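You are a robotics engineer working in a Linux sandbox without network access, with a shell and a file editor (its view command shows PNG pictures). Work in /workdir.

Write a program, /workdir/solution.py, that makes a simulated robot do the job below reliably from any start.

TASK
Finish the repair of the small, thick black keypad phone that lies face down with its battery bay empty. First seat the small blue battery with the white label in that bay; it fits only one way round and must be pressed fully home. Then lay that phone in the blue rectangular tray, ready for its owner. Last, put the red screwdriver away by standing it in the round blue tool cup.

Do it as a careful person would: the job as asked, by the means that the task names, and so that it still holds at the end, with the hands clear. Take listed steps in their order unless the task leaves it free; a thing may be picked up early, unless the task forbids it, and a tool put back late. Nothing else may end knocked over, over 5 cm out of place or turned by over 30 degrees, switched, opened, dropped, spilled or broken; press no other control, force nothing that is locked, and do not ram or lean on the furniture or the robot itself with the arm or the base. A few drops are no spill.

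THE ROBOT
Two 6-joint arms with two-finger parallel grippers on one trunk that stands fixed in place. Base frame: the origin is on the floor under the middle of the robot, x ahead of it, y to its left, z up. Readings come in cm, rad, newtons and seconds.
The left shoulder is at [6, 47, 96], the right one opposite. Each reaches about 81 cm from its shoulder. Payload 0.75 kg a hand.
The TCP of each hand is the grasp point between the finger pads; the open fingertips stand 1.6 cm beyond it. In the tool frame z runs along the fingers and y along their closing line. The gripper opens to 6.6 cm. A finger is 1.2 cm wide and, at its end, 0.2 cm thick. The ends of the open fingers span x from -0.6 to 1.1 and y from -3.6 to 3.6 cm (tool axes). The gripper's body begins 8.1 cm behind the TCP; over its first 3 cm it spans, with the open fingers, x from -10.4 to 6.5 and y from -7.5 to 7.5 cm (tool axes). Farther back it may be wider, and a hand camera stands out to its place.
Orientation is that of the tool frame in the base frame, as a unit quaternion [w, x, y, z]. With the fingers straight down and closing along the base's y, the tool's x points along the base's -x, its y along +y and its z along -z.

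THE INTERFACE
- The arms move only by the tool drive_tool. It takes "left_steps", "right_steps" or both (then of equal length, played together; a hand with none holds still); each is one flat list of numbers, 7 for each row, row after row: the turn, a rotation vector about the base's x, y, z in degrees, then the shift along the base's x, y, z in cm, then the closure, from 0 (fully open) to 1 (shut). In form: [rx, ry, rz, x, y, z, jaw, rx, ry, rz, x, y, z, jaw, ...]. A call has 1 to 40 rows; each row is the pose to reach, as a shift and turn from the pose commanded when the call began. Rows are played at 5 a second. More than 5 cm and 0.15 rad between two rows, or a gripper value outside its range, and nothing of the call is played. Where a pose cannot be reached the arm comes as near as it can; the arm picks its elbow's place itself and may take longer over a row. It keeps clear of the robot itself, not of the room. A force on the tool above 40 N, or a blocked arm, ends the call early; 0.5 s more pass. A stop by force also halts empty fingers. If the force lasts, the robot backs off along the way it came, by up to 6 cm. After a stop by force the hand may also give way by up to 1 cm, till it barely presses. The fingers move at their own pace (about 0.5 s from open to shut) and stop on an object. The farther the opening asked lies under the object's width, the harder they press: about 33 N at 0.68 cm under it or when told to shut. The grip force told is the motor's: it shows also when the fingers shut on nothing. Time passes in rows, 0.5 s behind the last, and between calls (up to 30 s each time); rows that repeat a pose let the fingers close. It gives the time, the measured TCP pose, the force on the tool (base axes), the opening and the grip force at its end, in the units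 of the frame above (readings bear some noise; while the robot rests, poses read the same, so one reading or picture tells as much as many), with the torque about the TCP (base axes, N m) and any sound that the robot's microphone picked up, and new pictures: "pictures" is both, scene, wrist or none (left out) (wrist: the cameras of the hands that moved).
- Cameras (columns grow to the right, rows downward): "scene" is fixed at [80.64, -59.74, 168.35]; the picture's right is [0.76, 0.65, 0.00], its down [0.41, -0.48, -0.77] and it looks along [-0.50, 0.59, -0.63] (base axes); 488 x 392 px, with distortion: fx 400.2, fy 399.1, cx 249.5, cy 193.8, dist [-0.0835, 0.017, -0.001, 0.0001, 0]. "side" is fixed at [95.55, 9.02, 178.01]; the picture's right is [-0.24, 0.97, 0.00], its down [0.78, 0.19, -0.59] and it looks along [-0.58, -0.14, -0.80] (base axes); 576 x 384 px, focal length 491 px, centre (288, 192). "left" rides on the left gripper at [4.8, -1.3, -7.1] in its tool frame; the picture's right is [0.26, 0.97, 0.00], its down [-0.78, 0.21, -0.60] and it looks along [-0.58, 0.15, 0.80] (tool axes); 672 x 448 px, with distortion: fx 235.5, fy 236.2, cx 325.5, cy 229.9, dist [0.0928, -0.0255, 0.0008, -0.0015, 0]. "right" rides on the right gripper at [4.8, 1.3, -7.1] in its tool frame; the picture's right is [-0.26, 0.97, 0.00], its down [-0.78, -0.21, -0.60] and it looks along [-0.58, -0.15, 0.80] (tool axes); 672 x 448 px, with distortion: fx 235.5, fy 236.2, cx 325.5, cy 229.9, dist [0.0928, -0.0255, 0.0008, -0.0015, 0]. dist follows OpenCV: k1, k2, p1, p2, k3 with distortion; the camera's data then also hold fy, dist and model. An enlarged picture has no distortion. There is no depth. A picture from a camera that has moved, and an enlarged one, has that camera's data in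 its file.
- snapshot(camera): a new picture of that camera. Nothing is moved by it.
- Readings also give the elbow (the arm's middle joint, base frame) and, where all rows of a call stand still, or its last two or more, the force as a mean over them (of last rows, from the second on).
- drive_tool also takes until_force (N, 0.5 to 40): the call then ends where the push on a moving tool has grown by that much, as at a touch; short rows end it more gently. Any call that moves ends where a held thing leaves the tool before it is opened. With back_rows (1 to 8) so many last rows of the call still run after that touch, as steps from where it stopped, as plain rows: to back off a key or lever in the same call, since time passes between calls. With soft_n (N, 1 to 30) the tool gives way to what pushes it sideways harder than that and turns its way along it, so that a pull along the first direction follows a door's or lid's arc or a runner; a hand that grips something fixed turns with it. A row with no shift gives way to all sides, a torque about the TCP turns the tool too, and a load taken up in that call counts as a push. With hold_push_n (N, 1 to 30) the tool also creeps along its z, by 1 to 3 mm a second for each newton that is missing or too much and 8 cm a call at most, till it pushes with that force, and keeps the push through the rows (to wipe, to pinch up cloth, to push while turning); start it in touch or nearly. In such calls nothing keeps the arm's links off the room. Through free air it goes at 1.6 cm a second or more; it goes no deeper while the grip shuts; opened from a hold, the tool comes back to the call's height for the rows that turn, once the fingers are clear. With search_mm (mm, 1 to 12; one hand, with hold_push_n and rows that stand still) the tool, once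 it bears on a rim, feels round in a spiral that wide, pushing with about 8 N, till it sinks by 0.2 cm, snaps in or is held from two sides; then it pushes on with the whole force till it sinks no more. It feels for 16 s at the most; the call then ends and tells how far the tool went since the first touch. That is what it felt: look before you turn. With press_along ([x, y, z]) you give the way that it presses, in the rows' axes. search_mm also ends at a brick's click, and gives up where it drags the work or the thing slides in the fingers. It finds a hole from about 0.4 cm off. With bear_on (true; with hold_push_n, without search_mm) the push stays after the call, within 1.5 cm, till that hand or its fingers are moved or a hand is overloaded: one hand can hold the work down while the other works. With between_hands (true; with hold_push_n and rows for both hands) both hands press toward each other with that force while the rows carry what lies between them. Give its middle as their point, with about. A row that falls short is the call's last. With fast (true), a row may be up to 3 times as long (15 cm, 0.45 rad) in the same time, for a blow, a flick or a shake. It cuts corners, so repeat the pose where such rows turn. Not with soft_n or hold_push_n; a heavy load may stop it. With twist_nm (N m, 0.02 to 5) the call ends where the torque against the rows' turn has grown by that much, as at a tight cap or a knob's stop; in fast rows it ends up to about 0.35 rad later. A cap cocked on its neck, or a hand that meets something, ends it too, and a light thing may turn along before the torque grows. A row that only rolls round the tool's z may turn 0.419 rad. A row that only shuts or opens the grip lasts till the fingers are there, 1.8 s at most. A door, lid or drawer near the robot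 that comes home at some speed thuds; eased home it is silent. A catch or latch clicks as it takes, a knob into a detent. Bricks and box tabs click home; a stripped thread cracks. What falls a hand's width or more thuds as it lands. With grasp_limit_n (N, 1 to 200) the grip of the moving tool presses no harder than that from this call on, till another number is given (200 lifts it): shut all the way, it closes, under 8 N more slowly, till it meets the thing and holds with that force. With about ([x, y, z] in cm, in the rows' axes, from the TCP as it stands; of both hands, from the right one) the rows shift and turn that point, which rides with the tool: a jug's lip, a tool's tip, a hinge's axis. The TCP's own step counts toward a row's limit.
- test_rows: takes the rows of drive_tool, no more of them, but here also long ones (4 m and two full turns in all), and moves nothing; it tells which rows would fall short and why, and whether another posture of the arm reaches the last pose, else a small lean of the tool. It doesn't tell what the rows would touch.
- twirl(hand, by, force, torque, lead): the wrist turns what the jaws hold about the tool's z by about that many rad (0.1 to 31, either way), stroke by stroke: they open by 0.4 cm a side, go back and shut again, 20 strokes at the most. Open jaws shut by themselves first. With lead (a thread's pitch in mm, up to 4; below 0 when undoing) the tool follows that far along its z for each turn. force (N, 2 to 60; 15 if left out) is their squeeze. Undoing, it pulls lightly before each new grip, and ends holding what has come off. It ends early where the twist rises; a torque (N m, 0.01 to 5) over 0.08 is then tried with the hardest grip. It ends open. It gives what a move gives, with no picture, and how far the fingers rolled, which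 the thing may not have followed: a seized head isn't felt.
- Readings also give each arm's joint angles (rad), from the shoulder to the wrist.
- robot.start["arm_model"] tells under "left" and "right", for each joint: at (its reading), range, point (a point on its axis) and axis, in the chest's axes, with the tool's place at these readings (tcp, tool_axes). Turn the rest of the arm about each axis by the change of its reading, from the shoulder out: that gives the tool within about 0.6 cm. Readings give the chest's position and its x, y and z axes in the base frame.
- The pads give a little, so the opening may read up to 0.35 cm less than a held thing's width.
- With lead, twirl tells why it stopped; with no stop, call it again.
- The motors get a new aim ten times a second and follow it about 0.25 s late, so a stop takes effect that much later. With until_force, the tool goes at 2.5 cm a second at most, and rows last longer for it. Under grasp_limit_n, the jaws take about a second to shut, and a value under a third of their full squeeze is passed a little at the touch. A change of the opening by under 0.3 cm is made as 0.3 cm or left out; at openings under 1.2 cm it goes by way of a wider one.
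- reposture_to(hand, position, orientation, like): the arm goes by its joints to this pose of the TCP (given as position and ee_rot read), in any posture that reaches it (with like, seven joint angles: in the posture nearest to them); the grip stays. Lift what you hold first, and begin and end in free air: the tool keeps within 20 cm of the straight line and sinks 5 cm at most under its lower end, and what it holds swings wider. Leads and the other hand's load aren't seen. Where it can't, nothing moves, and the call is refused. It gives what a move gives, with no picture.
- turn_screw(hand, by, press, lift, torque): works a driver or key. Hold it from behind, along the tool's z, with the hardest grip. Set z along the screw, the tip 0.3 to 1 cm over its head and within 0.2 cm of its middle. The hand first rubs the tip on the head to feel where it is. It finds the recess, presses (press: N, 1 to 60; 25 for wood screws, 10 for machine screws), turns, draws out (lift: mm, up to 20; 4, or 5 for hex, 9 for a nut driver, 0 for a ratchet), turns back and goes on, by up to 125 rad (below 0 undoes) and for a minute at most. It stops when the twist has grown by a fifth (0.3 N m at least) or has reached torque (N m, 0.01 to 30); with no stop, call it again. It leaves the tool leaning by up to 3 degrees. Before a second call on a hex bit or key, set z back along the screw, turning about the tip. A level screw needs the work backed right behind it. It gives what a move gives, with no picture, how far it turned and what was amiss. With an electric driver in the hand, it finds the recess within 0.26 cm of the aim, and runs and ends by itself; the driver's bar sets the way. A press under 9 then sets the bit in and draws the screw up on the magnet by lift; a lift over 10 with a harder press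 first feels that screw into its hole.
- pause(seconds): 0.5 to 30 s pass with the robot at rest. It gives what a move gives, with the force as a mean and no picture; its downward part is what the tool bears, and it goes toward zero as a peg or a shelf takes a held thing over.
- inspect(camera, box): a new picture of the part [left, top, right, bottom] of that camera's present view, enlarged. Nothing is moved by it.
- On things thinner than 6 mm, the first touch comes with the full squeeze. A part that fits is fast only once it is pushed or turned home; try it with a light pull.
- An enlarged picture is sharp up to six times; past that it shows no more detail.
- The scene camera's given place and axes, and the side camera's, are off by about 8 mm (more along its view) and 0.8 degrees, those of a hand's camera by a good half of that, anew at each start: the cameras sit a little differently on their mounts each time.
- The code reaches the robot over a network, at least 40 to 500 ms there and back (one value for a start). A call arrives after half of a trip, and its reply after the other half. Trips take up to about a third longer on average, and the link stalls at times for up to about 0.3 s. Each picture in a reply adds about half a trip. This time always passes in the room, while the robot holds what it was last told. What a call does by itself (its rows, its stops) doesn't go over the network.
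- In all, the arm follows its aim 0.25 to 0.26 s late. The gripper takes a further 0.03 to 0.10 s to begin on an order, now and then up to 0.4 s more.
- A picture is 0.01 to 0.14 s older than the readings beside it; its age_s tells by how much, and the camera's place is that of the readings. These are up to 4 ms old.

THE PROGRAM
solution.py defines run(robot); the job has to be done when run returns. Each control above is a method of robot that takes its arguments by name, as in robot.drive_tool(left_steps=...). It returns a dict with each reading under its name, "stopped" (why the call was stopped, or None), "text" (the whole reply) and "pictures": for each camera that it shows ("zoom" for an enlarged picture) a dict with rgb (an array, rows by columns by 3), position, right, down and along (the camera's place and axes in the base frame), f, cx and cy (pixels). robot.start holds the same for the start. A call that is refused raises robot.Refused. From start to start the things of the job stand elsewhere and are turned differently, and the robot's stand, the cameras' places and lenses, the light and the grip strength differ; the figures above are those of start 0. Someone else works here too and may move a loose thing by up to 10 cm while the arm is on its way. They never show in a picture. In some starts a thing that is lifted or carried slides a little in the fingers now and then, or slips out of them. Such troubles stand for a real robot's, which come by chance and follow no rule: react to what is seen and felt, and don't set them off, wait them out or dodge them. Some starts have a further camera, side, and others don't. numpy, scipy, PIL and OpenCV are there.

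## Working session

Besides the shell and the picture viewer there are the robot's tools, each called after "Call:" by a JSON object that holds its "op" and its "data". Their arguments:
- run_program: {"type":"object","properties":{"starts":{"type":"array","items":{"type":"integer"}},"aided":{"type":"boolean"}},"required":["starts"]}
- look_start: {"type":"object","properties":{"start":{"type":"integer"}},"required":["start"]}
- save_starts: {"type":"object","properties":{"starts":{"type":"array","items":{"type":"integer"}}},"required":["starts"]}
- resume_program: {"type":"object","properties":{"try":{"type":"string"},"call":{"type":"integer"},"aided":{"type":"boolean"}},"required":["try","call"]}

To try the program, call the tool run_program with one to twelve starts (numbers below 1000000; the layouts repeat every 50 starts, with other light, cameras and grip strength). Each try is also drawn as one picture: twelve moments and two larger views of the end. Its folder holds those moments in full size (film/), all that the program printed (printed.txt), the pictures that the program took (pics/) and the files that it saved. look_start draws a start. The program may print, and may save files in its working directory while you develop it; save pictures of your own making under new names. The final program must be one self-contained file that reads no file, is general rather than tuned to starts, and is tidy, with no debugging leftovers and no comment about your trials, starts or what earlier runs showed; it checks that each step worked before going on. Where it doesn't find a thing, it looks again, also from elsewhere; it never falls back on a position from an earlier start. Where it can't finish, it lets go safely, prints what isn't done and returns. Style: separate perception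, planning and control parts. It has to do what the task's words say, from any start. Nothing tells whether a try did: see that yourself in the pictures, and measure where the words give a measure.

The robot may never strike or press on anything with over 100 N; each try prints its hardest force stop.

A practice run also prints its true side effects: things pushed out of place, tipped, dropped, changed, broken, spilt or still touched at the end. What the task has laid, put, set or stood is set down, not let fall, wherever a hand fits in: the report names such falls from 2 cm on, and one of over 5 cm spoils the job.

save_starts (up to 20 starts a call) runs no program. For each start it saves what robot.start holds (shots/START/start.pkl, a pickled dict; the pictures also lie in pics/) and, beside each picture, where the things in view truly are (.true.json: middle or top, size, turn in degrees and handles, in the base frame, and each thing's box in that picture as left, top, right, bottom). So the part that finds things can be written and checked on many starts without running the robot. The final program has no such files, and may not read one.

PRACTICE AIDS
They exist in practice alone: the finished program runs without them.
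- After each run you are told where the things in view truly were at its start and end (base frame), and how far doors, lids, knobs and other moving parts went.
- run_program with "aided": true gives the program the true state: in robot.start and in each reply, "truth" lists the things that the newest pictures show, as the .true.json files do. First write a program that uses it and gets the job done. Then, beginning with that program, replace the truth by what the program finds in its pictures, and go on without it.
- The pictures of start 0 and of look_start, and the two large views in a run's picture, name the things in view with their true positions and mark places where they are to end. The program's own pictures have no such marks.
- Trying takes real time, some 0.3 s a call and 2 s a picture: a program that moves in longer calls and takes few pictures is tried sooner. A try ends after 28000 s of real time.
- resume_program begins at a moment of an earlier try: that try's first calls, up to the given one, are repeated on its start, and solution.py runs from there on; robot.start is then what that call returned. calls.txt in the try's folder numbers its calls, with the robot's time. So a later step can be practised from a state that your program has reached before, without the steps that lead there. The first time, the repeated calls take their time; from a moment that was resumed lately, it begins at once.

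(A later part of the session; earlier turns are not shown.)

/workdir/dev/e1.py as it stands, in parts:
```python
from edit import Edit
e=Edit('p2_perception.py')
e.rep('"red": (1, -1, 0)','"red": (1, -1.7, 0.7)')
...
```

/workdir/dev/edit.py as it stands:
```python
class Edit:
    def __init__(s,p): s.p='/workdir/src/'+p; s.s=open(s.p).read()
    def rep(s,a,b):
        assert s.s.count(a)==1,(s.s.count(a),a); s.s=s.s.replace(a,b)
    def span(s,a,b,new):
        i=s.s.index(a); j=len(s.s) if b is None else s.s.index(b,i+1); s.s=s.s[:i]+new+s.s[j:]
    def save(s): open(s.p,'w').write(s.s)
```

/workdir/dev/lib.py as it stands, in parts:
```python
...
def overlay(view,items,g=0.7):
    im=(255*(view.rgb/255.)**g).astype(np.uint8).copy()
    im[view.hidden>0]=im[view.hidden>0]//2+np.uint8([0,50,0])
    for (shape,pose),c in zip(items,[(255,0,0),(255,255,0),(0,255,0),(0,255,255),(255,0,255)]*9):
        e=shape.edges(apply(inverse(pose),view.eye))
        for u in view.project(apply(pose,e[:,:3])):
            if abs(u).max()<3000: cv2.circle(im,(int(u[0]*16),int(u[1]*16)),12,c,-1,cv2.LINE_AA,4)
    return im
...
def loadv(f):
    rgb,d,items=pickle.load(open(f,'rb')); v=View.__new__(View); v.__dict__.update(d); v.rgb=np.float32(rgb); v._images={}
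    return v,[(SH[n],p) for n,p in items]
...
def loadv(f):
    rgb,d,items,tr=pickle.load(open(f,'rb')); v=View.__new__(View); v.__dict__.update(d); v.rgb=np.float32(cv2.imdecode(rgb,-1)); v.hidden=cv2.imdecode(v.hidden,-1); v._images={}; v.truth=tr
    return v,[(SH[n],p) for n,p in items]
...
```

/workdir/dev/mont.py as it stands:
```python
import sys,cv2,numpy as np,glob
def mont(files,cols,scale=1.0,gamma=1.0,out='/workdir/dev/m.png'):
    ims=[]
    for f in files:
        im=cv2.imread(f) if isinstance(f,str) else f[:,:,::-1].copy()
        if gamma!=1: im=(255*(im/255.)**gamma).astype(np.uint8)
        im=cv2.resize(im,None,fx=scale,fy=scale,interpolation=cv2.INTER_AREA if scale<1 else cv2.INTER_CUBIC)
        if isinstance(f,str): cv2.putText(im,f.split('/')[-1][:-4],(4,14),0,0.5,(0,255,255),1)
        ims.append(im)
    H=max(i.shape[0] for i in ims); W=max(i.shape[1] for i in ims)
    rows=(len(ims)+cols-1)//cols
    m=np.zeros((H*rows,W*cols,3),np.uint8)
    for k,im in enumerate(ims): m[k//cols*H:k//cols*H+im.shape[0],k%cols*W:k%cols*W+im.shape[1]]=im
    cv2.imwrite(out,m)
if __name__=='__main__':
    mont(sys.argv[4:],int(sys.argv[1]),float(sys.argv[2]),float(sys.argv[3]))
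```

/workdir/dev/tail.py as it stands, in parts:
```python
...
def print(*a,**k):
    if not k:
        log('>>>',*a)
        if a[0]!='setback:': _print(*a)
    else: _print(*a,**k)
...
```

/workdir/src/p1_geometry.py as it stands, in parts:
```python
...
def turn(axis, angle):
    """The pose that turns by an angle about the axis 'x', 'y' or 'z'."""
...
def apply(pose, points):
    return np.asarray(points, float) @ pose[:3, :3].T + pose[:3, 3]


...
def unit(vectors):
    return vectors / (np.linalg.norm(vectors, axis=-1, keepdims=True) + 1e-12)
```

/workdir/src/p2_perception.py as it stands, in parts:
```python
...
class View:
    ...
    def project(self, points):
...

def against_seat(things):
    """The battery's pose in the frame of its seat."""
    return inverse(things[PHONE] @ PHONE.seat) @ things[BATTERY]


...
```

```bash
cd /workdir; sed -n 1,215p src/p3_planning.py
```

```text
# ---------------------------------------------------------------- planning: arm and hand

class Kinematics:
    """An arm as waist, shoulder, elbow and a spherical wrist (roll, pitch, roll)."""
    easy = np.array([(-1.9, -0.5, 0.9, -1.6, 0.5, -2.45), (1.9, 1.5, 2.1, 1.6, 1.7, 2.45)])
    margin = np.array([(0.5, 0.5, 0.26, 1.0, 0.3, 0.4), (0.5, 0.3, 0.3, 1.0, 0.3, 0.4)])

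    def __init__(self, start, side):
        model = start["arm_model"][side]
        points = np.array(model["point"])
        self.shoulder = points[1] + start["chest position"]
        self.upper = np.linalg.norm(points[3] - points[1])
        self.fore = np.linalg.norm(points[5] - points[3])
        self.hand = np.linalg.norm(model["tcp"] - points[5])

    def forward(self, joints):
        waist, lean, bend, twist, pitch, roll = joints
        elbow = shift(*self.shoulder) @ turn("z", waist) @ turn("y", lean) @ shift(z=self.upper)
        wrist = elbow @ turn("y", bend) @ shift(z=self.fore)
        return wrist @ turn("z", twist) @ turn("y", pitch) @ turn("z", roll) @ shift(z=self.hand)

    def joints(self, poses, least_bend=0.0):
        """The joints for a pose or an array of poses; where they are too far, the arm points at them."""
        wrist = poses[..., :3, 3] - self.hand * poses[..., :3, 2] - self.shoulder
        x, y, z = np.moveaxis(wrist, -1, 0)
        cosine = (x * x + y * y + z * z - self.upper ** 2 - self.fore ** 2) / (2 * self.upper * self.fore)
        bend = np.arccos(np.clip(cosine, -1, np.cos(least_bend)))
        waist = np.arctan2(y, x)
        lean = np.arctan2(np.hypot(x, y), z) - np.arctan2(self.fore * np.sin(bend), self.upper + self.fore * np.cos(bend))
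        slope = lean + bend
        across = np.stack([-np.sin(waist), np.cos(waist), 0 * waist], -1)
        along = np.stack([np.cos(waist) * np.sin(slope), np.sin(waist) * np.sin(slope), np.cos(slope)], -1)
        rest = np.stack([np.cross(across, along), across, along], -2) @ poses[..., :3, :3]
        return np.stack([waist, lean, bend, np.arctan2(rest[..., 1, 2], rest[..., 0, 2]),
                         np.arccos(np.clip(rest[..., 2, 2], -1, 1)), np.arctan2(rest[..., 2, 1], -rest[..., 2, 0])], -1)

    def strain(self, poses, slack=1.0):
        """0 for easy poses, about 1 near a limit, infinite beyond `slack` times the margin."""
        joints = self.joints(poses)
        excess = np.maximum(np.maximum((self.easy[0] - joints) / self.margin[0], (joints - self.easy[1]) / self.margin[1]), 0)
        return np.where(excess.max(-1) > slack, np.inf, np.sum(excess ** 2, -1))


FULL_OPENING = 6.6
FINGERTIP = np.array([0.43, 0.0, 1.6])
FINGER_SECTIONS = np.array([(1.6, -0.15, 1.0, 0.2), (-3.3, -1.5, 2.2, 2.1), (-5.0, -2.85, 2.85, 2.5), (-7.0, -2.1, 2.1, 2.6)])
HAND_PARTS = [box(np.linspace(-2.1, 2.1, 3), np.linspace(-7.6, 7.6, 9), (-7.2, -10)),
              box(np.linspace(2, 6.5, 3), np.linspace(-2.6, 2.6, 3), (-6.8, -9.4)),
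              box(np.linspace(-11, -4, 4), np.linspace(-2.8, 2.8, 3), (-9.4, -14)),
              box((-4, 4), (-3.5, 3.5), (-13, -17, -21, -24))]
HAND_BODY = np.vstack(HAND_PARTS)


def finger_points(opening, side, depths):
    """The corners of a finger's cross-sections at these values of the tool's z."""
    z, *columns = FINGER_SECTIONS[::-1].T
    sections = zip(depths, *(np.interp(depths, z, column) for column in columns))
    return np.vstack([box((low, high), side * (opening / 2 + np.array([0, thickness])), [depth])
                      for depth, low, high, thickness in sections])


def finger_hulls(opening):
    return [finger_points(opening, side, depths) for side in (-1, 1) for depths in ((1.6, -3.3), (-3.3, -5.0), (-5.0, -7.0))]


def outline_points(shape):
    """Points on the faces of a shape's bounding box, in its own frame."""
    low, high = shape.corners.min(0), shape.corners.max(0)
    return box(*(np.linspace(a, b, int((b - a) / 1.1) + 2) for a, b in zip(low, high)))


@dataclass
class Hand:
    """What a hand carries through the room: its opening, a held shape and that shape's pose in the tool frame."""
    opening: float = FULL_OPENING
    load: Shape = None
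    grip: np.ndarray = None

    def tips(self):
        """Points of the fingers and the load."""
        points = [finger_points(self.opening, side, np.linspace(1.6, -7, 15)) for side in (-1, 1)]
        return np.vstack(points + ([apply(self.grip, outline_points(self.load))] if self.load else []))

    def hold(self):
        """The tool's pose in the frame of the load, which parallel fingers bring to their middle."""
        hold = inverse(self.grip)
        return shift(x=-hold[0, 3]) @ hold

    def pivot(self):
        """The point of the load's long axis that lies between the fingertips."""
        return apply(inverse(self.grip), FINGERTIP) * (0, 1, 0)

    def hulls(self):
        return finger_hulls(self.opening) + ([apply(self.grip, self.load.corners)] if self.load else [])


# ---------------------------------------------------------------- planning: clearance and routes

class Ground:
    """The part of the counter that is known to be there and free: where the things lay at first, and in front of that.

    A thing may stand out over the front edge, but its middle is well behind it.
    """

    def __init__(self, things):
        self.front = min(COUNTER_FRONT, *(pose[0, 3] - 3.5 for pose in things.values()))
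        points = np.vstack([apply(pose, shape.corners)[:, :2] for shape, pose in things.items() if shape is not CUP])
        points[:, 0] = np.maximum(points[:, 0], self.front)
        self.low, self.high = np.array([self.front, points[:, 1].min()]), points.max(0)
        self.sides = ConvexHull([*points, self.low, (self.front, self.high[1])]).equations

    def outside(self, points):
        """How far points are outside of it; below 0 within."""
        return (points[..., :2] @ self.sides[:, :2].T + self.sides[:, 2]).max(-1)


def distance_to(shape, points, hollow):
    """How far points, given in a shape's frame, are from it; 0 within."""
    extent = np.abs(shape.corners).max(0)
    dx, dy = np.moveaxis(np.abs(points[..., :2]) - extent[:2] + shape.rounding, -1, 0)
    outside = np.hypot(np.maximum(dx, 0), np.maximum(dy, 0)) + np.minimum(np.maximum(dx, dy), 0) - shape.rounding
    inside = -outside - (shape.wall if hollow else np.inf)
    return np.hypot(np.maximum(np.maximum(outside, inside), 0), np.maximum(points[..., 2] - extent[2], 0))


def carried(poses, points):
    """Points of the tool frame as they lie for each of several tool poses."""
    return points @ np.swapaxes(poses[..., :3, :3], -1, -2) + poses[..., None, :3, 3]


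def clearance(poses, hand, things, hollow=True):
    """For each tool pose the room around the hand. Its body needs more room, and stays over low clutter."""
    tips, body = carried(poses, hand.tips()), carried(poses, HAND_BODY)
    room = body[..., 2].min(-1) - COUNTER_Z - 2.0
    for shape, pose in things.items():
        local = inverse(pose)
        room = np.minimum(room, distance_to(shape, apply(local, tips), hollow).min(-1))
        room = np.minimum(room, distance_to(shape, apply(local, body), False).min(-1) - 0.7)
    return room


def height_of(poses, hand):
    return carried(poses, hand.tips())[..., 2].min(-1) - COUNTER_Z


def between(a, b, count):
    return [a + (b - a) * share for share in np.linspace(0, 1, count + 1)[1:]]


def route(kinematics, start, goal, hand, things):
    """The corners of the lowest clear way between two tool poses, or None. Between them the joints move evenly."""
    def poses_at(points):
        return np.array([kinematics.forward(point) for point in points])

    def room(poses):
        return np.minimum(clearance(poses, hand, things), height_of(poses, hand))

    distance, angle = gap(start, goal)
    length = distance + 10 * angle
    joints = np.linspace(kinematics.joints(start), kinematics.joints(goal), 2 + int(angle / 0.5) * bool(hand.load))
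    stations = poses_at(joints)
    heights, radii = height_of(stations, hand), np.linalg.norm(stations[:, :2, 3] - kinematics.shoulder[:2], axis=1)
    needed = min(0.6 + 0.06 * length, 2.0)
    allowed = np.minimum(room(stations[[0, -1]]), needed) - 0.15
    limits = (allowed[0], max(allowed.min(), 0.05) if length < 7 else needed - 0.15, max(allowed[1], 0.05))
    for height in (-np.inf if length < 7 else 2.5, 3.5, 5, 7, 9, 11, 14, 18, 23):
        raised = joints - np.outer(np.maximum(height - heights, 0) / radii, (0, 1, 0, 0, 0, 0))
        across = [point for a, b in zip(raised, raised[1:]) for point in between(a, b, int(length / (len(raised) - 1)) + 4)]
        legs = (between(joints[0], raised[0], 6), across, between(raised[-1], joints[-1], 6))
        if all(room(poses_at(leg)).min() >= limit for leg, limit in zip(legs, limits)):
            return [*poses_at(raised), goal]
    return None


def dipped(tool):
    """A tool pose pitched down, if need be, so far that its camera sees what stands ahead on the counter."""
    pitch = max(np.arcsin(tool[2, 2]) + 0.33, 0)
    return pose_of(rotation_by(pitch * unit(np.cross((0, 0, 1), tool[:3, 2]))) @ tool[:3, :3], tool[:3, 3])


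def viewpoint(arm, shown, work, things, ground, doubt, lowest):
    """A tool pose near `work`, turned like it and at least `lowest` higher, that shows some shapes at their poses well.

    The greater the doubt about their place, the more a full view counts against the way to go.
    A load is kept low and over the counter, an upright one so far from the edge that it could topple.
    """
    eye, span = arm.eye(), 1.0 + 0.5 * min(doubt, 2.0) + max(np.ptp(shape.corners[:, 2]) for shape in shown) / 8
    offsets = box(np.arange(-8, 9) * span, np.arange(-8, 9) * span, lowest + np.array([0, 0.8, 2, 3.5, 5.5, 8]) * span)
    poses = np.tile(work, (len(offsets), 1, 1))
    poses[:, :3, 3] += offsets

    def shares(shape, pose, error):
        edges = shape.edges(apply(inverse(pose) @ shift(z=lowest) @ work, eye.eye))
        points = apply(pose, edges[:, :3] + error) - offsets[:, None]
        return share_seen(edges, eye.shows(eye.project(apply(inverse(work), points)), 8))

    share = np.mean([np.min([shares(shape, pose, error) for shape, pose in shown.items()], 0)
                     for error in ((doubt, 0, 0), (-doubt, 0, 0), (0, doubt, 0), (0, -doubt, 0))], 0)
    costs = np.linalg.norm(offsets * (1, 1, 2.0 if arm.hand.load else 0.6), axis=1) + 0.3 * arm.strain(poses, 1.4)
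    costs += 200 * np.maximum(min(0.27 + 0.2 * doubt, 0.8) - share, 0) - (10 + 20 * doubt) * np.sqrt(np.minimum(share, 0.9))
    if arm.hand.load:
        load = apply(work @ arm.hand.grip, arm.hand.load.corners)
        middle = load.mean(0)
        costs += 2 * np.maximum(COUNTER_FRONT + 1.3 * np.ptp(load[:, 2]) - middle[0] - offsets[:, 0], 0)
        costs[ground.outside(middle + offsets) > max(ground.outside(middle), -3.0)] = np.inf
    for index in np.argsort(costs)[:600]:
        high_enough = np.hypot(*offsets[index, :2]) < 4 or height_of(poses[index], arm.hand) > 2.2
        if np.isfinite(costs[index]) and high_enough and clearance(poses[index], arm.hand, things, False) > 0.3 + 0.6 * doubt:
            return poses[index]
    return None


# ---------------------------------------------------------------- planning: holds, goals and detours
```

```bash
cd /workdir; sed -n 420,520p src/p3_planning.py; grep -v "slide\|settle\|lean\|watch\|Tray\|Cup " runs/041_start391/log.txt | cut -c1-170 | sed -n '/slipped/,$p' | head -90
```

```text
    outline = outline_points(shape)
    outlines = carried(spots, outline[outline[:, 2] == outline[:, 2].min()])
    room, to_edge = np.full(len(spots), 10.0), outlines[..., 0].min(-1) - ground.front
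    for other, pose in without(things, shape).items():
        room = np.minimum(room, distance_to(other, apply(inverse(pose), outlines), False).min(-1))
    free = (room > 2.0) & (to_edge > 0.3)
    return spots[free], 0.3 * (np.maximum(4.0 - room, 0) + np.maximum(4.0 - to_edge, 0))[free]


def nearest_spot(arm, things, ground):
    """A free spot near a hand where it can lay its load down, or None."""
    spots, costs = free_spots(arm.hand.load, things, ground)
    tools = spots @ inverse(arm.hand.grip)
    costs = costs + reach_costs(arm, spots, inverse(arm.hand.grip)[None], 2.5, 1.2)[:, 0]
    costs = costs + 0.3 * np.abs(arm.kinematics.joints(tools) - arm.kinematics.joints(arm.pose)) @ (8, 8, 4, 2, 2, 1)
    order = np.argsort(costs)[:300]
    costs = costs[order] + crowding(tools[order], Hand(), without(things, arm.hand.load), 0.5)
    return spots[order[np.argmin(costs)]] if np.isfinite(costs).any() else None


def plan_touch(arms, pose, yaws, things):
    """An arm and a tool pose, as upright as may be, with the fingertips at a level pose's origin; or None."""
    choices = list(itertools.product(yaws, np.radians(np.arange(-24, 31, 6))))
    holds = np.array([hold_at(0, 0, yaw, tilt) for yaw, tilt in choices])
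    tools, plans = pose @ holds, []
    for arm in arms:
        costs = [5 * tilt ** 2 + 0.5 * abs(np.cos(yaw)) + 0.03 * gap(tool, arm.pose)[0] + 0.3 * gap(tool, arm.pose)[1]
                 for (yaw, tilt), tool in zip(choices, tools)]
        costs = costs + reach_costs(arm, pose[None], holds, 3.0, 1.3)[0] + crowding(tools, Hand(1.0), things, 0.3)
        plans.append((costs.min(), arm, tools[np.argmin(costs)]))
    cost, arm, tool = min(plans, key=lambda plan: plan[0])
    return (arm, tool) if np.isfinite(cost) else None


def dragging_spot(shape, pose):
    """Where to put a fingertip on a thing to drag it: on its top, toward its low side if it leans."""
    corners = apply(pose, shape.corners[shape.corners[:, 2] == shape.corners[:, 2].max()])
    weights = 1 + np.tanh(corners[:, 2].mean() - corners[:, 2]) / 3
    return shift(*np.average(corners, 0, weights)) @ turn("z", yaw_of(pose))


def plan_drag(arm, tool, shape, things, ground):
    """A short, level shift that gives a thing the most room without running it into another."""
    headings, lengths = np.radians(np.arange(0, 360, 15)), np.arange(0, 10.1, 0.5)
    shifts = lengths[:, None] * np.stack([np.cos(headings), np.sin(headings), 0 * headings], -1)[:, None]
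    outline = apply(things[shape], outline_points(shape))
    foot = outline[outline[:, 2] < outline[:, 2].min() + 0.3]
    points, room = outline * (1, 1, 0) + shifts[:, :, None], 10.0
    for other, pose in without(things, shape).items():
        inside = other is TRAY and distance_to(other, apply(inverse(pose), foot), False).max() == 0
        room = np.minimum(room, distance_to(other, apply(inverse(pose), points), inside))
    overlap, lack = np.maximum(0.4 - room, 0).mean(-1), np.maximum(3.0 - room, 0)
    tools = np.tile(tool, (*shifts.shape[:2], 1, 1))
    tools[..., :3, 3] += shifts
    costs = lengths + 3 * lack.max(-1) + 8 * lack.mean(-1) + np.minimum(arm.strain(tools, 1.4), 30)
    costs += 3 * np.maximum(ground.outside(things[shape][:3, 3] + shifts) + 3, 0)
    costs += 50 * (np.logical_or.accumulate(overlap > overlap[:, :1] + 0.005, axis=1) | (lengths < 1.5))
    return shifts[np.unravel_index(np.argmin(costs), costs.shape)]


def onward_cost(arms, shape, things):
    """What the transfers cost that are still to come and that depend on where a thing lies."""
    if shape is PHONE:
        seating, laying = plan_transfer(arms, BATTERY, IN_BAY, things), plan_transfer(arms, PHONE, IN_TRAY, things)
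        return (seating.cost if seating else np.inf) + (laying.cost if laying else 8.0)
    plan = plan_transfer(arms, shape, DESTINATIONS[shape], things)
    return plan.cost if plan else np.inf


def plan_detour(arms, shape, things, ground):
    """The best free spot to bring a thing to first, and what the whole then costs."""
    spots, costs = free_spots(shape, things, ground)
    if not len(spots):
        return None, np.inf
    costs = costs + 0.03 * np.linalg.norm((spots - things[shape])[:, :2, 3], axis=1)
    onward = costs_from(arms, shape, things, spots)
    if shape is PHONE:
        onward = np.minimum(onward, 8.0) + costs_to(arms, BATTERY, things, spots @ PHONE.seat)
    rough = costs + costs_to(arms, shape, things, spots) + onward
    best = (None, np.inf)
    for rank, index in enumerate(np.argsort(rough)[:120]):
        if not np.isfinite(rough[index]) or rank >= 15 and best[0] is not None:
            break
        first = plan_transfer(arms, shape, on_counter(spots[index]), things)
        total = first.cost + costs[index] + onward_cost(arms, shape, {**things, shape: spots[index]}) if first else np.inf
        if total < best[1]:
            best = (spots[index], total)
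    return best
147  220.5 >>> setback: the screwdriver slipped out of the fingers
150  221.9 v050_Screwd doubt 2.0 sup 1.00 seen 0.74 delta [-0.18  0.88  1.23 -2.03 -0.14 -0.67] 
150  221.9 PLAN screwdriver left cost 4.4 y -4.4 tilt 6 roll 0 cam +1 goal tilt 82
151  224.8   viewpoint ['screwdr'] [0.   2.14 4.  ]
152  226.7   travel left [38.14  3.19 95.74] err [0.01 0.12 0.15] 0.2 q [-0.94  0.81  0.79  0.02  1.44  0.28]
153  226.7 v051_Screwd doubt 2.0 sup 0.91 seen 1.00 delta [ 0.1   0.09 -0.19 -1.42 -0.13 -0.39] 
158  226.7 PLAN screwdriver left cost 4.3 y -4.4 tilt 6 roll 0 cam +1 goal tilt 82
159  229.4   viewpoint ['screwdr'] [0.   1.34 1.5 ]
160  231.1   travel left [38.12  2.62 93.24] err [-0.13  0.07 -0.29] 0.2 q [-0.95  0.82  0.88  0.02  1.32  0.28]
161  231.1 v054_Screwd doubt 0.8 sup 0.97 seen 1.00 delta [ 0.04 -0.01  0.01 -0.08 -0.03 -0.31] 
168  242.2   GRIP 0.7
170  244.0 v055_held sup 0.75 seen 0.79 delta [-0.19  0.08  0.22  2.28  0.03  0.66]
170  244.0 PLAN screwdriver left cost 3.6 y -4.4 tilt 8 roll 0 cam +1 goal tilt 84
172  255.9   travel left [ 64.18   7.2  110.59] err [ 0.38 -0.31 -0.62] 1.2 q [-0.45  0.89  0.81 -1.61  0.58  1.71]
175  255.9 v057_held sup 0.67 seen 0.79 delta [ 0.08 -0.18 -0.04 -1.33  0.04 -0.02]
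176  255.9 v059_hang sup 0.70 delta [ 1.47 -0.01  0.19 -5.19  0.23 -1.43]
177  255.9 v060_Cup_FAIL doubt 2.0
177  255.9   viewpoint ['cup'] [-18.38   6.13   2.  ]
179  269.7   travel left [ 44.88  12.05 103.32] err [-0.17  0.08  0.45] 0.4 q [-0.57  0.29  1.83 -1.99  0.48  2.22]
180  269.7   viewpoint ['cup'] [-11.85   2.96   2.  ]
181  274.2   travel left [ 51.34   9.11 103.32] err [-0.18  0.05 -0.23] 0.3 q [-0.55  0.51  1.53 -1.74  0.45  1.97]
182  274.2 PLAN screwdriver left cost 2.5 y -4.2 tilt 2 roll 0 cam +1 goal tilt 84
183  281.2   travel left [ 63.15   6.59 110.6 ] err [ 0.23 -0.11  0.09] 0.5 q [-0.47  0.84  0.85 -1.54  0.55  1.65]
186  281.2 v064_held sup 0.68 seen 0.79 delta [ 0.07  0.12  0.13  0.86  0.   -0.5 ]
187  281.2 v066_hang sup 0.77 delta [-0.34  0.02  0.08  0.07 -0.   -0.39]
188  281.2 v068_hang sup 0.47 delta [ 0.06  0.18  0.52  8.13  0.78 -6.83]
188  281.2 PLAN screwdriver left cost 4.2 y -4.4 tilt 11 roll 0 cam +1 goal tilt 81
189  287.5   travel left [ 63.57   6.47 110.28] err [ 0.11  0.07 -0.13] 0.5 q [-0.46  0.86  0.81 -1.38  0.56  1.36]
192  287.5 v070_held sup 0.71 seen 0.79 delta [-0.    0.05 -0.6  -4.72  0.07  0.71]
193  287.5 v072_hang sup 0.67 delta [-0.68 -0.03 -0.05 -3.39 -0.05  5.7 ]
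194  287.5 v074_hang_FAIL
194  287.5 PLAN screwdriver left cost 2.3 y -4.4 tilt 3 roll 0 cam +1 goal tilt 85
195  293.9   travel left [ 63.61   6.69 110.82] err [ 0.02 -0.05  0.57] 0.9 q [-0.45  0.86  0.82 -1.56  0.59  1.64]
198  293.9 v076_held sup 0.66 seen 0.79 delta [-0.02 -0.04  0.22  0.89  0.04 -0.41]
199  293.9 v078_hang sup 0.70 delta [ 0.03 -0.02 -0.18 -0.85  0.01  0.72]
200  293.9 v080_hang sup 0.46 delta [ 0.53  0.07  0.4   7.74  0.79 -6.62]
200  293.9 PLAN screwdriver left cost 4.0 y -4.5 tilt 10 roll 0 cam +1 goal tilt 86
201  299.8   travel left [ 63.63   6.55 110.54] err [-0.04 -0.08  0.02] 0.2 q [-0.46  0.86  0.85 -1.64  0.57  1.61]
204  299.8 v082_held sup 0.66 seen 0.79 delta [-0.01  0.03 -0.36 -5.31  0.08  0.12]
205  299.8 v084_hang sup 0.72 delta [-0.44 -0.04 -0.22 -2.33 -0.09  6.39]
206  299.8 v086_hang_FAIL
206  299.8 >>> setback: the screwdriver cannot be brought over the cup
206  299.8 PLAN screwdriver left cost 2.4 y -4.4 tilt 3 roll 0 cam +1 goal tilt 85
207  305.9   travel left [ 63.54   6.58 110.79] err [-0.03  0.05  0.02] 0.4 q [-0.45  0.86  0.83 -1.55  0.59  1.63]
210  305.9 v088_held sup 0.71 seen 0.79 delta [ 0.06 -0.06 -0.12  1.93  0.04  0.15]
211  305.9 v090_hang sup 0.74 delta [-0.07 -0.03  0.05 -2.11  0.09 -0.02]
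212  305.9 v092_hang sup 0.47 delta [ 0.23  0.21  0.58  8.02  0.78 -6.61]
212  305.9 PLAN screwdriver left cost 4.1 y -4.4 tilt 11 roll 0 cam +1 goal tilt 81
213  312.3   travel left [ 63.6    6.49 110.38] err [ 0.09  0.08 -0.67] 0.7 q [-0.46  0.87  0.79 -1.36  0.58  1.35]
216  312.3 v094_held sup 0.68 seen 0.79 delta [-0.07  0.03 -0.15 -3.43  0.05  0.31]
217  312.3 v096_hang sup 0.68 delta [-0.68 -0.15 -0.47 -4.39 -0.07  5.75]
218  312.3 v098_hang_FAIL
218  312.3 PLAN screwdriver left cost 2.4 y -4.4 tilt 3 roll 0 cam +1 goal tilt 85
219  318.3   travel left [ 63.69   6.76 110.78] err [ 0.07 -0.03  0.52] 0.7 q [-0.45  0.87  0.81 -1.55  0.6   1.63]
222  318.3 v100_held sup 0.68 seen 0.79 delta [ 0.02 -0.02  0.18  0.72  0.03 -0.53]
223  318.3 v102_hang sup 0.71 delta [ 0.04 -0.01 -0.18 -0.87  0.01  1.08]
224  318.3 v104_hang sup 0.47 delta [ 0.61  0.07  0.42  7.35  0.75 -6.12]
224  318.3 PLAN screwdriver left cost 3.9 y -4.4 tilt 10 roll 0 cam +1 goal tilt 86
225  324.0   travel left [ 63.62   6.56 110.53] err [-0.06  0.04 -0.46] 0.7 q [-0.45  0.87  0.84 -1.6   0.6   1.58]
228  324.0 v106_held sup 0.68 seen 0.79 delta [-0.04 -0.03 -0.41 -5.64  0.07  0.02]
229  324.0 v108_hang sup 0.72 delta [-0.37 -0.03 -0.12 -1.85 -0.07  6.06]
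230  324.0 v110_hang_FAIL
230  324.0 PLAN screwdriver left cost 2.4 y -4.4 tilt 2 roll 0 cam +1 goal tilt 84
231  330.2   travel left [ 63.54   6.59 110.73] err [-0.04 -0.12  0.24] 0.4 q [-0.45  0.87  0.81 -1.54  0.6   1.63]
234  330.2 v112_held sup 0.68 seen 0.79 delta [ 0.03  0.01  0.05  0.06  0.01 -0.32]
235  330.2 v114_hang sup 0.68 delta [-0.05  0.01 -0.06 -0.09  0.02  0.58]
236  330.2 v116_hang sup 0.46 delta [ 0.42  0.02  0.45  8.01  0.8  -6.85]
236  330.2 >>> setback: the screwdriver cannot be brought over the cup
238  345.2   travel left [43.25  9.93 94.1 ] err [-0.49  0.41  0.63] 1.8 q [-0.72  0.75  0.95 -0.17  1.38  1.4 ]
239  345.2 v117_held sup 0.71 seen 0.79 delta [-0.11 -0.08 -0.64 -7.02  0.05  0.19]
242  352.4 LET GO
244  362.8   travel left [ 25.    40.89 113.  ] err [ 0.42 -0.14  1.09] 2.9 q [-0.37 -0.28  1.56  0.06  1.85 -0.36]
248  362.8 v119_Screwd doubt 2.0 sup 0.98 seen 1.00 delta [ 0.27 -1.36  1.26  1.45  0.54 -2.07] 
248  362.8 PLAN screwdriver left cost 2.5 y -4.4 tilt -6 roll 0 cam +1 goal tilt 76
249  367.9   viewpoint ['screwdr'] [0.   2.14 4.  ]
250  375.8   travel left [43.78 11.77 95.65] err [-0.15 -0.01  0.1 ] 0.3 q [-0.81  0.78  0.86  0.14  1.5   1.25]
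251  375.8 v120_Screwd doubt 2.0 sup 0.98 seen 1.00 delta [-0.74 -0.2  -0.1  -0.85 -0.11 -0.82] 
256  375.8 PLAN screwdriver left cost 2.3 y -4.4 tilt -6 roll 0 cam +1 goal tilt 76
257  378.6   viewpoint ['screwdr'] [0.   1.34 1.5 ]
258  380.3   travel left [43.04 11.25 93.15] err [0.03 0.03 0.38] 0.3 q [-0.82  0.78  0.93  0.13  1.42  1.24]
259  380.3 v123_Screwd doubt 0.8 sup 0.98 seen 1.00 delta [ 0.05 -0.05  0.01 -0.09  0.05 -0.15] 
267  392.4   GRIP 0.7
269  394.2 v124_held sup 0.72 seen 0.77 delta [-0.21 -0.05  0.29  2.57  0.02  0.34]
269  394.2 PLAN screwdriver left cost 1.9 y -4.4 tilt -3 roll 0 cam +1 goal tilt 79
271  407.3   travel left [ 64.18   7.24 110.24] err [ 0.29 -0.23 -0.51] 2.1 q [-0.45  0.88  0.76 -1.35  0.57  1.45]
274  407.3 v126_held sup 0.73 seen 0.77 delta [ 0.11 -0.02  0.13  5.05 -0.    1.04]
275  407.3 v128_hang sup 0.80 delta [  1.19  -0.09  -0.18 -11.48  -0.18  -1.7 ]
276  407.3 v129_Cup_FAIL doubt 2.0
276  407.3   viewpoint ['cup'] [-15.31   6.12   2.  ]
278  421.7   travel left [ 48.06  12.24 103.22] err [-0.14  0.13  0.4 ] 0.1 q [-0.51  0.37  1.73 -1.89  0.53  2.14]
```

```bash
cd /workdir/dev; python - <<'E'
from lib import *
R='/workdir/runs/041_start391/'
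ims=[]
for n in ('v066_hang','v068_hang','v072_hang','v074_hang_FAIL','v078_hang','v080_hang'):
    v,it=loadv(R+n+'.pkl'); sh,p=it[0]
    print(n,v.eye,'angle to axis',np.degrees(np.arccos(abs(unit(v.eye-p[:3,3])@p[:3,1]))))
    c=v.project(p[:3,3]).astype(int); im=overlay(v,[(sh,p),(sh,it[1][1])]); 
    ims.append(cv2.resize(im[max(c[1]-110,0):c[1]+110,max(c[0]-110,0):c[0]+110],None,fx=2.3,fy=2.3))
mont(ims,3,1)
E
grep -h hang ../runs/04[01]_*/log.txt | grep -v FAIL | awk '{print $5}' | sort | uniq -c | tr '\n' ' '
```

```text
v066_hang [ 33.33 -48.12 171.32] angle to axis 38.86586441103617
v068_hang [ 78.43  48.12 168.13] angle to axis 52.31521581301468
v072_hang [ 33.65 -48.02 171.32] angle to axis 44.22120906433531
v074_hang_FAIL [ 78.75  48.24 168.13] angle to axis 40.045215095795974
v078_hang [ 33.93 -48.12 171.32] angle to axis 40.30443175729954
v080_hang [ 79.02  48.13 168.13] angle to axis 50.75260524137123
      1 0.42       1 0.43       3 0.46       4 0.47       1 0.51       1 0.52       1 0.53       3 0.56       2 0.57       2 0.58       1 0.59       2 0.61       4 0.64       1 0.65       3 0.67       5 0.68       3 0.69       4 0.70       2 0.71       2 0.72       1 0.73       1 0.74       2 0.76       1 0.77       1 0.78       3 0.79       2 0.80       1 0.81       1 0.82       4 0.83       2 0.84       1 0.85       1 0.86       1 0.87       1 0.89 
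```

View /workdir/dev/m.png

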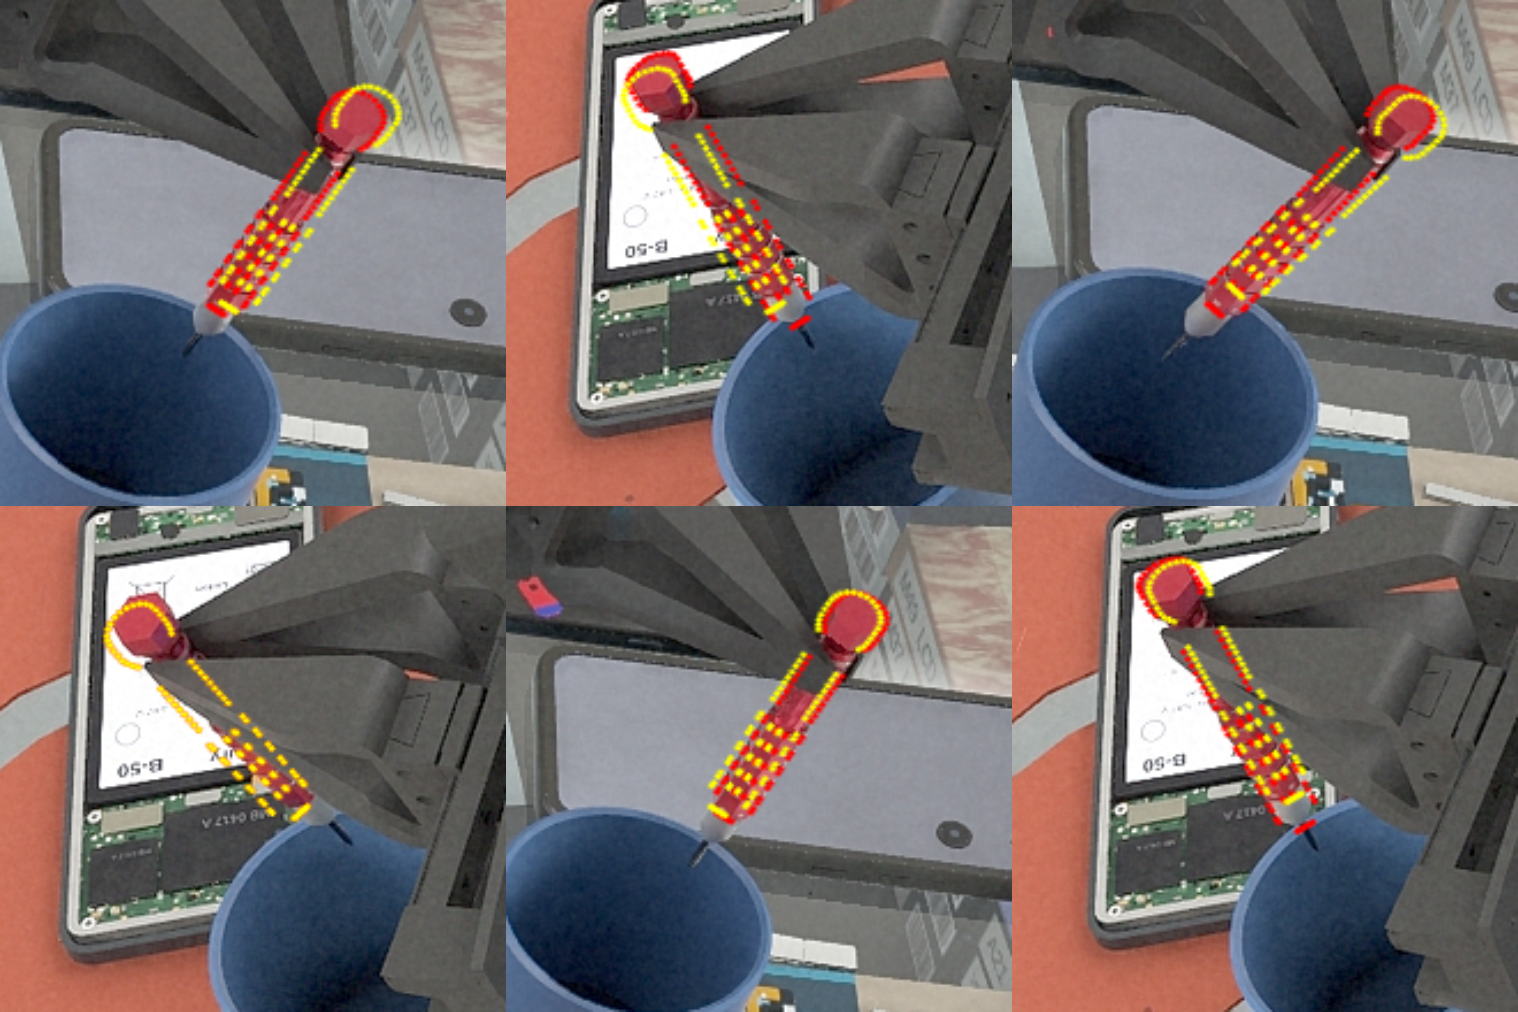

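```bash
cd /workdir/dev; python - <<'E'
from edit import Edit
e=Edit('p2_perception.py')
e.rep('''def against_seat(things):''','''def triangulate(guess, pivot, sightings):
    """How a hanging screwdriver is shifted, swung about its x and rolled about its z against a guess.

    Each sighting is a camera's eye and the pose seen from there; only what shows across the camera's ray counts.
    """
    rows, misses = [np.diag([0.07, 0.07, 0.28, 0.13, 0.5])], [np.zeros(5)]
    for eye, seen in sightings:
        ray = unit(seen[:3, 3] - eye)
        across, normal = np.eye(3) - np.outer(ray, ray), np.cross(ray, seen[:3, 1]) @ guess[:3, :3]
        rows += [np.column_stack([across, np.zeros((3, 2))]), [[0, 0, 0, -normal[2], normal[0]]]]
        misses += [across @ (apply(seen, pivot) - apply(guess, pivot)), [normal[1]]]
    step = np.linalg.lstsq(np.vstack(rows), np.concatenate(misses), rcond=None)[0]
    return step[:3], *np.arctan(step[3:])


def against_seat(things):''')
e.save()
E
cat > t_tri.py <<'E'
from lib import *
for run in sorted(glob.glob('/workdir/runs/%s_*'%sys.argv[1])):
    fs=sorted(glob.glob(run+'/v*.pkl')); groups=[]; cur=None
    for f in fs:
        if '_held' in f: cur=[]; groups.append(cur)
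        elif '_hang' in f and cur is not None: cur.append(f)
    out=[]
    for g in groups:
        if not g: continue
        L=[loadv(f) for f in g]; guess=L[0][1][1][1]; pivot=np.array([0,-4.4,0])
        S=[(v.eye,it[0][1]) for (v,it),f in zip(L,g) if 'FAIL' not in f]
        if not S: continue
        d,sw,ro=triangulate(guess,pivot,S)
        new=(guess@turn('x',sw)@turn('z',ro))[:3,1]; old=S[-1][1][:3,1]
        T=L[0][0].truth; s=''
        if 'swivel cap' in T and 'red screwdriver' in T and T['swivel cap']['centre'][2]>100:
            t=unit(np.array(T['red screwdriver']['centre'])-T['swivel cap']['centre']); a=lambda u:np.degrees(np.arccos(np.clip(u@t,-1,1)))
            s='err guess %.1f old %.1f new %.1f'%(a(guess[:3,1]),a(old),a(new))
        print(run[-4:],len(S),'swing %.1f roll %.1f'%(np.degrees(sw),np.degrees(ro)),'axis guess',np.degrees(guess[:2,1]),'old',np.degrees(old[:2]),'new',np.degrees(new[:2]),s)
E
python t_tri.py 040; python t_tri.py 041
```

```text
1009 1 swing -0.5 roll -0.2 axis guess [-5.72  8.04] old [-5.48  8.67] new [-5.32  7.68] 
1009 1 swing -0.8 roll -0.3 axis guess [-3.62  6.95] old [-2.25  5.12] new [-2.96  6.42] 
t227 1 swing -6.4 roll -0.3 axis guess [-8.04 -2.44] old [ 2.67 -1.74] new [-2.52  0.73] 
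t227 1 swing -3.9 roll -0.1 axis guess [-15.35  -4.63] old [-7.82 -7.52] new [-11.71  -3.45] 
t249 1 swing -5.2 roll 0.3 axis guess [-5.39 -9.87] old [-1.72 -7.11] new [-3.2  -5.21] 
t249 1 swing -3.4 roll 0.2 axis guess [ -4.35 -10.82] old [-3.75 -6.26] new [-3.   -7.77] 
t321 2 swing -3.4 roll 1.2 axis guess [9.34 1.51] old [12.13 -0.21] new [12.73  0.54] 
t324 2 swing 2.7 roll 2.5 axis guess [7.56 5.41] old [7.94 0.7 ] new [6.88 1.84] 
t331 2 swing 0.8 roll 0.3 axis guess [ 4.7  -0.71] old [3.84 0.44] new [ 3.81 -0.84] 
t333 2 swing -2.4 roll -2.2 axis guess [5.87 5.15] old [ 7.05 11.59] new [6.71 8.29] 
t333 2 swing -2.5 roll 0.3 axis guess [-11.37  -3.57] old [-15.49 -10.55] new [-8.99 -2.98] 
t333 2 swing -2.9 roll -0.3 axis guess [-8.32 -3.38] old [-5.64  2.85] new [-5.75 -2.11] 
t333 1 swing -3.4 roll 0.0 axis guess [-11.12  -4.23] old [-7.83 -3.12] new [-7.99 -3.03] 
t338 1 swing -1.0 roll 0.0 axis guess [-9.43  0.01] old [-7.69  6.1 ] new [-8.43  0.11] 
t338 1 swing -3.4 roll 0.1 axis guess [-11.01  -1.22] old [-7.1  1.3] new [-7.66 -0.86] 
t340 2 swing -0.3 roll 3.1 axis guess [ 4.49 -0.2 ] old [ 3.02 -3.67] new [ 4.32 -3.33] 
t345 1 swing 0.7 roll -0.0 axis guess [4.62 1.05] old [ 4.99 -1.39] new [4.03 0.76] 
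t345 1 swing 0.5 roll 0.0 axis guess [7.53 3.82] old [7.08 3.56] new [7.08 3.6 ] 
t347 1 swing -0.2 roll 0.0 axis guess [-9.85 -1.58] old [-10.15  -2.42] new [-9.69 -1.55] 
t351 2 swing -1.2 roll 1.2 axis guess [6.1 1. ] old [ 7.24 -1.42] new [7.54 0.07] 
t351 2 swing -1.2 roll -0.6 axis guess [6.78 1.01] old [7.71 1.81] new [7.84 1.85] 
t359 2 swing -0.4 roll 0.3 axis guess [-4.07  9.7 ] old [-4.44  9.64] new [-4.25  9.21] 
t360 2 swing -0.8 roll -0.4 axis guess [-10.59   3.24] old [-9.6   4.91] new [-9.69  3.45] 
t372 2 swing -2.2 roll 0.2 axis guess [1.78 0.87] old [4.28 1.16] new [3.81 1.59] 
t372 1 swing -0.9 roll -0.0 axis guess [5.1  2.04] old [3.69 4.13] new [5.92 2.44] 
t374 1 swing 1.8 roll 1.9 axis guess [0.47 5.68] old [3.39 4.94] new [1.75 3.4 ] 
t374 2 swing -0.9 roll -0.5 axis guess [2.8  6.84] old [1.99 6.94] new [2.63 7.83] 
t374 1 swing -0.0 roll -0.1 axis guess [2.39 7.52] old [2.48 8.16] new [2.32 7.58] 
t383 2 swing 4.4 roll -1.2 axis guess [-2.27  1.38] old [-6.75  2.66] new [-6.76  1.66] 
t385 1 swing -2.4 roll 0.5 axis guess [-2.98  8.53] old [-1.18  3.13] new [-2.68  6.09] 
t385 1 swing 1.6 roll -0.7 axis guess [-4.21  8.14] old [-1.73  7.82] new [-4.4   9.79] 
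t388 1 swing 0.2 roll -0.1 axis guess [-1.04  8.18] old [-0.48  7.49] new [-0.96  8.42] 
t391 1 swing -5.5 roll -0.2 axis guess [-7.3  10.32] old [-3.51  6.63] new [-4.46  5.76] 
t391 2 swing -0.0 roll 0.1 axis guess [-3.97  7.5 ] old [-1.72 17.93] new [-4.07  7.44] 
t391 1 swing -1.7 roll -0.0 axis guess [-8.43 12.7 ] old [-11.61   6.9 ] new [-7.56 11.29] 
t391 2 swing -0.3 roll 0.3 axis guess [-3.31  7.4 ] old [-1.46 16.09] new [-3.39  6.99] 
t391 1 swing 0.2 roll 0.0 axis guess [-4.37  7.59] old [-8.71  2.36] new [-4.48  7.78] 
t391 2 swing -1.9 roll 0.1 axis guess [-5.31  8.46] old [-2.33 16.66] new [-4.44  6.77] 
t391 1 swing -2.7 roll -0.1 axis guess [-9.03 14.29] old [-11.81   7.66] new [-7.68 12.06] 
t391 2 swing -0.1 roll 0.4 axis guess [-3.33  7.38] old [-2.1  15.34] new [-3.61  7.06] 
t391 1 swing 0.5 roll 0.0 axis guess [-4.6   7.71] old [-8.92  3.07] new [-4.86  8.14] 
t391 2 swing 0.3 roll 0.3 axis guess [-3.46  6.81] old [-1.8  16.55] new [-3.83  6.94] 
t391 1 swing -11.6 roll -0.4 axis guess [-8.74 11.05] old [-1.33  2.3 ] new [-2.4   1.53] 
t391 2 swing -7.9 roll -0.5 axis guess [-9.17 16.07] old [-4.24 11.36] new [-4.93  9.7 ] 
t397 2 swing -1.9 roll 0.1 axis guess [-9.73 -3.17] old [-7.11 -7.07] new [-7.94 -2.58] 
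t399 1 swing -2.2 roll -0.2 axis guess [ -5.1  -10.54] old [ 0.33 -5.43] new [-4.53 -8.42] 
t399 1 swing -3.8 roll -0.4 axis guess [ -6.81 -12.07] old [ 0.36 -5.66] new [-5.28 -8.67] 
t399 1 swing -6.9 roll -0.8 axis guess [ -8.27 -14.71] old [-4.96 -6.84] new [-5.59 -8.54] 
```

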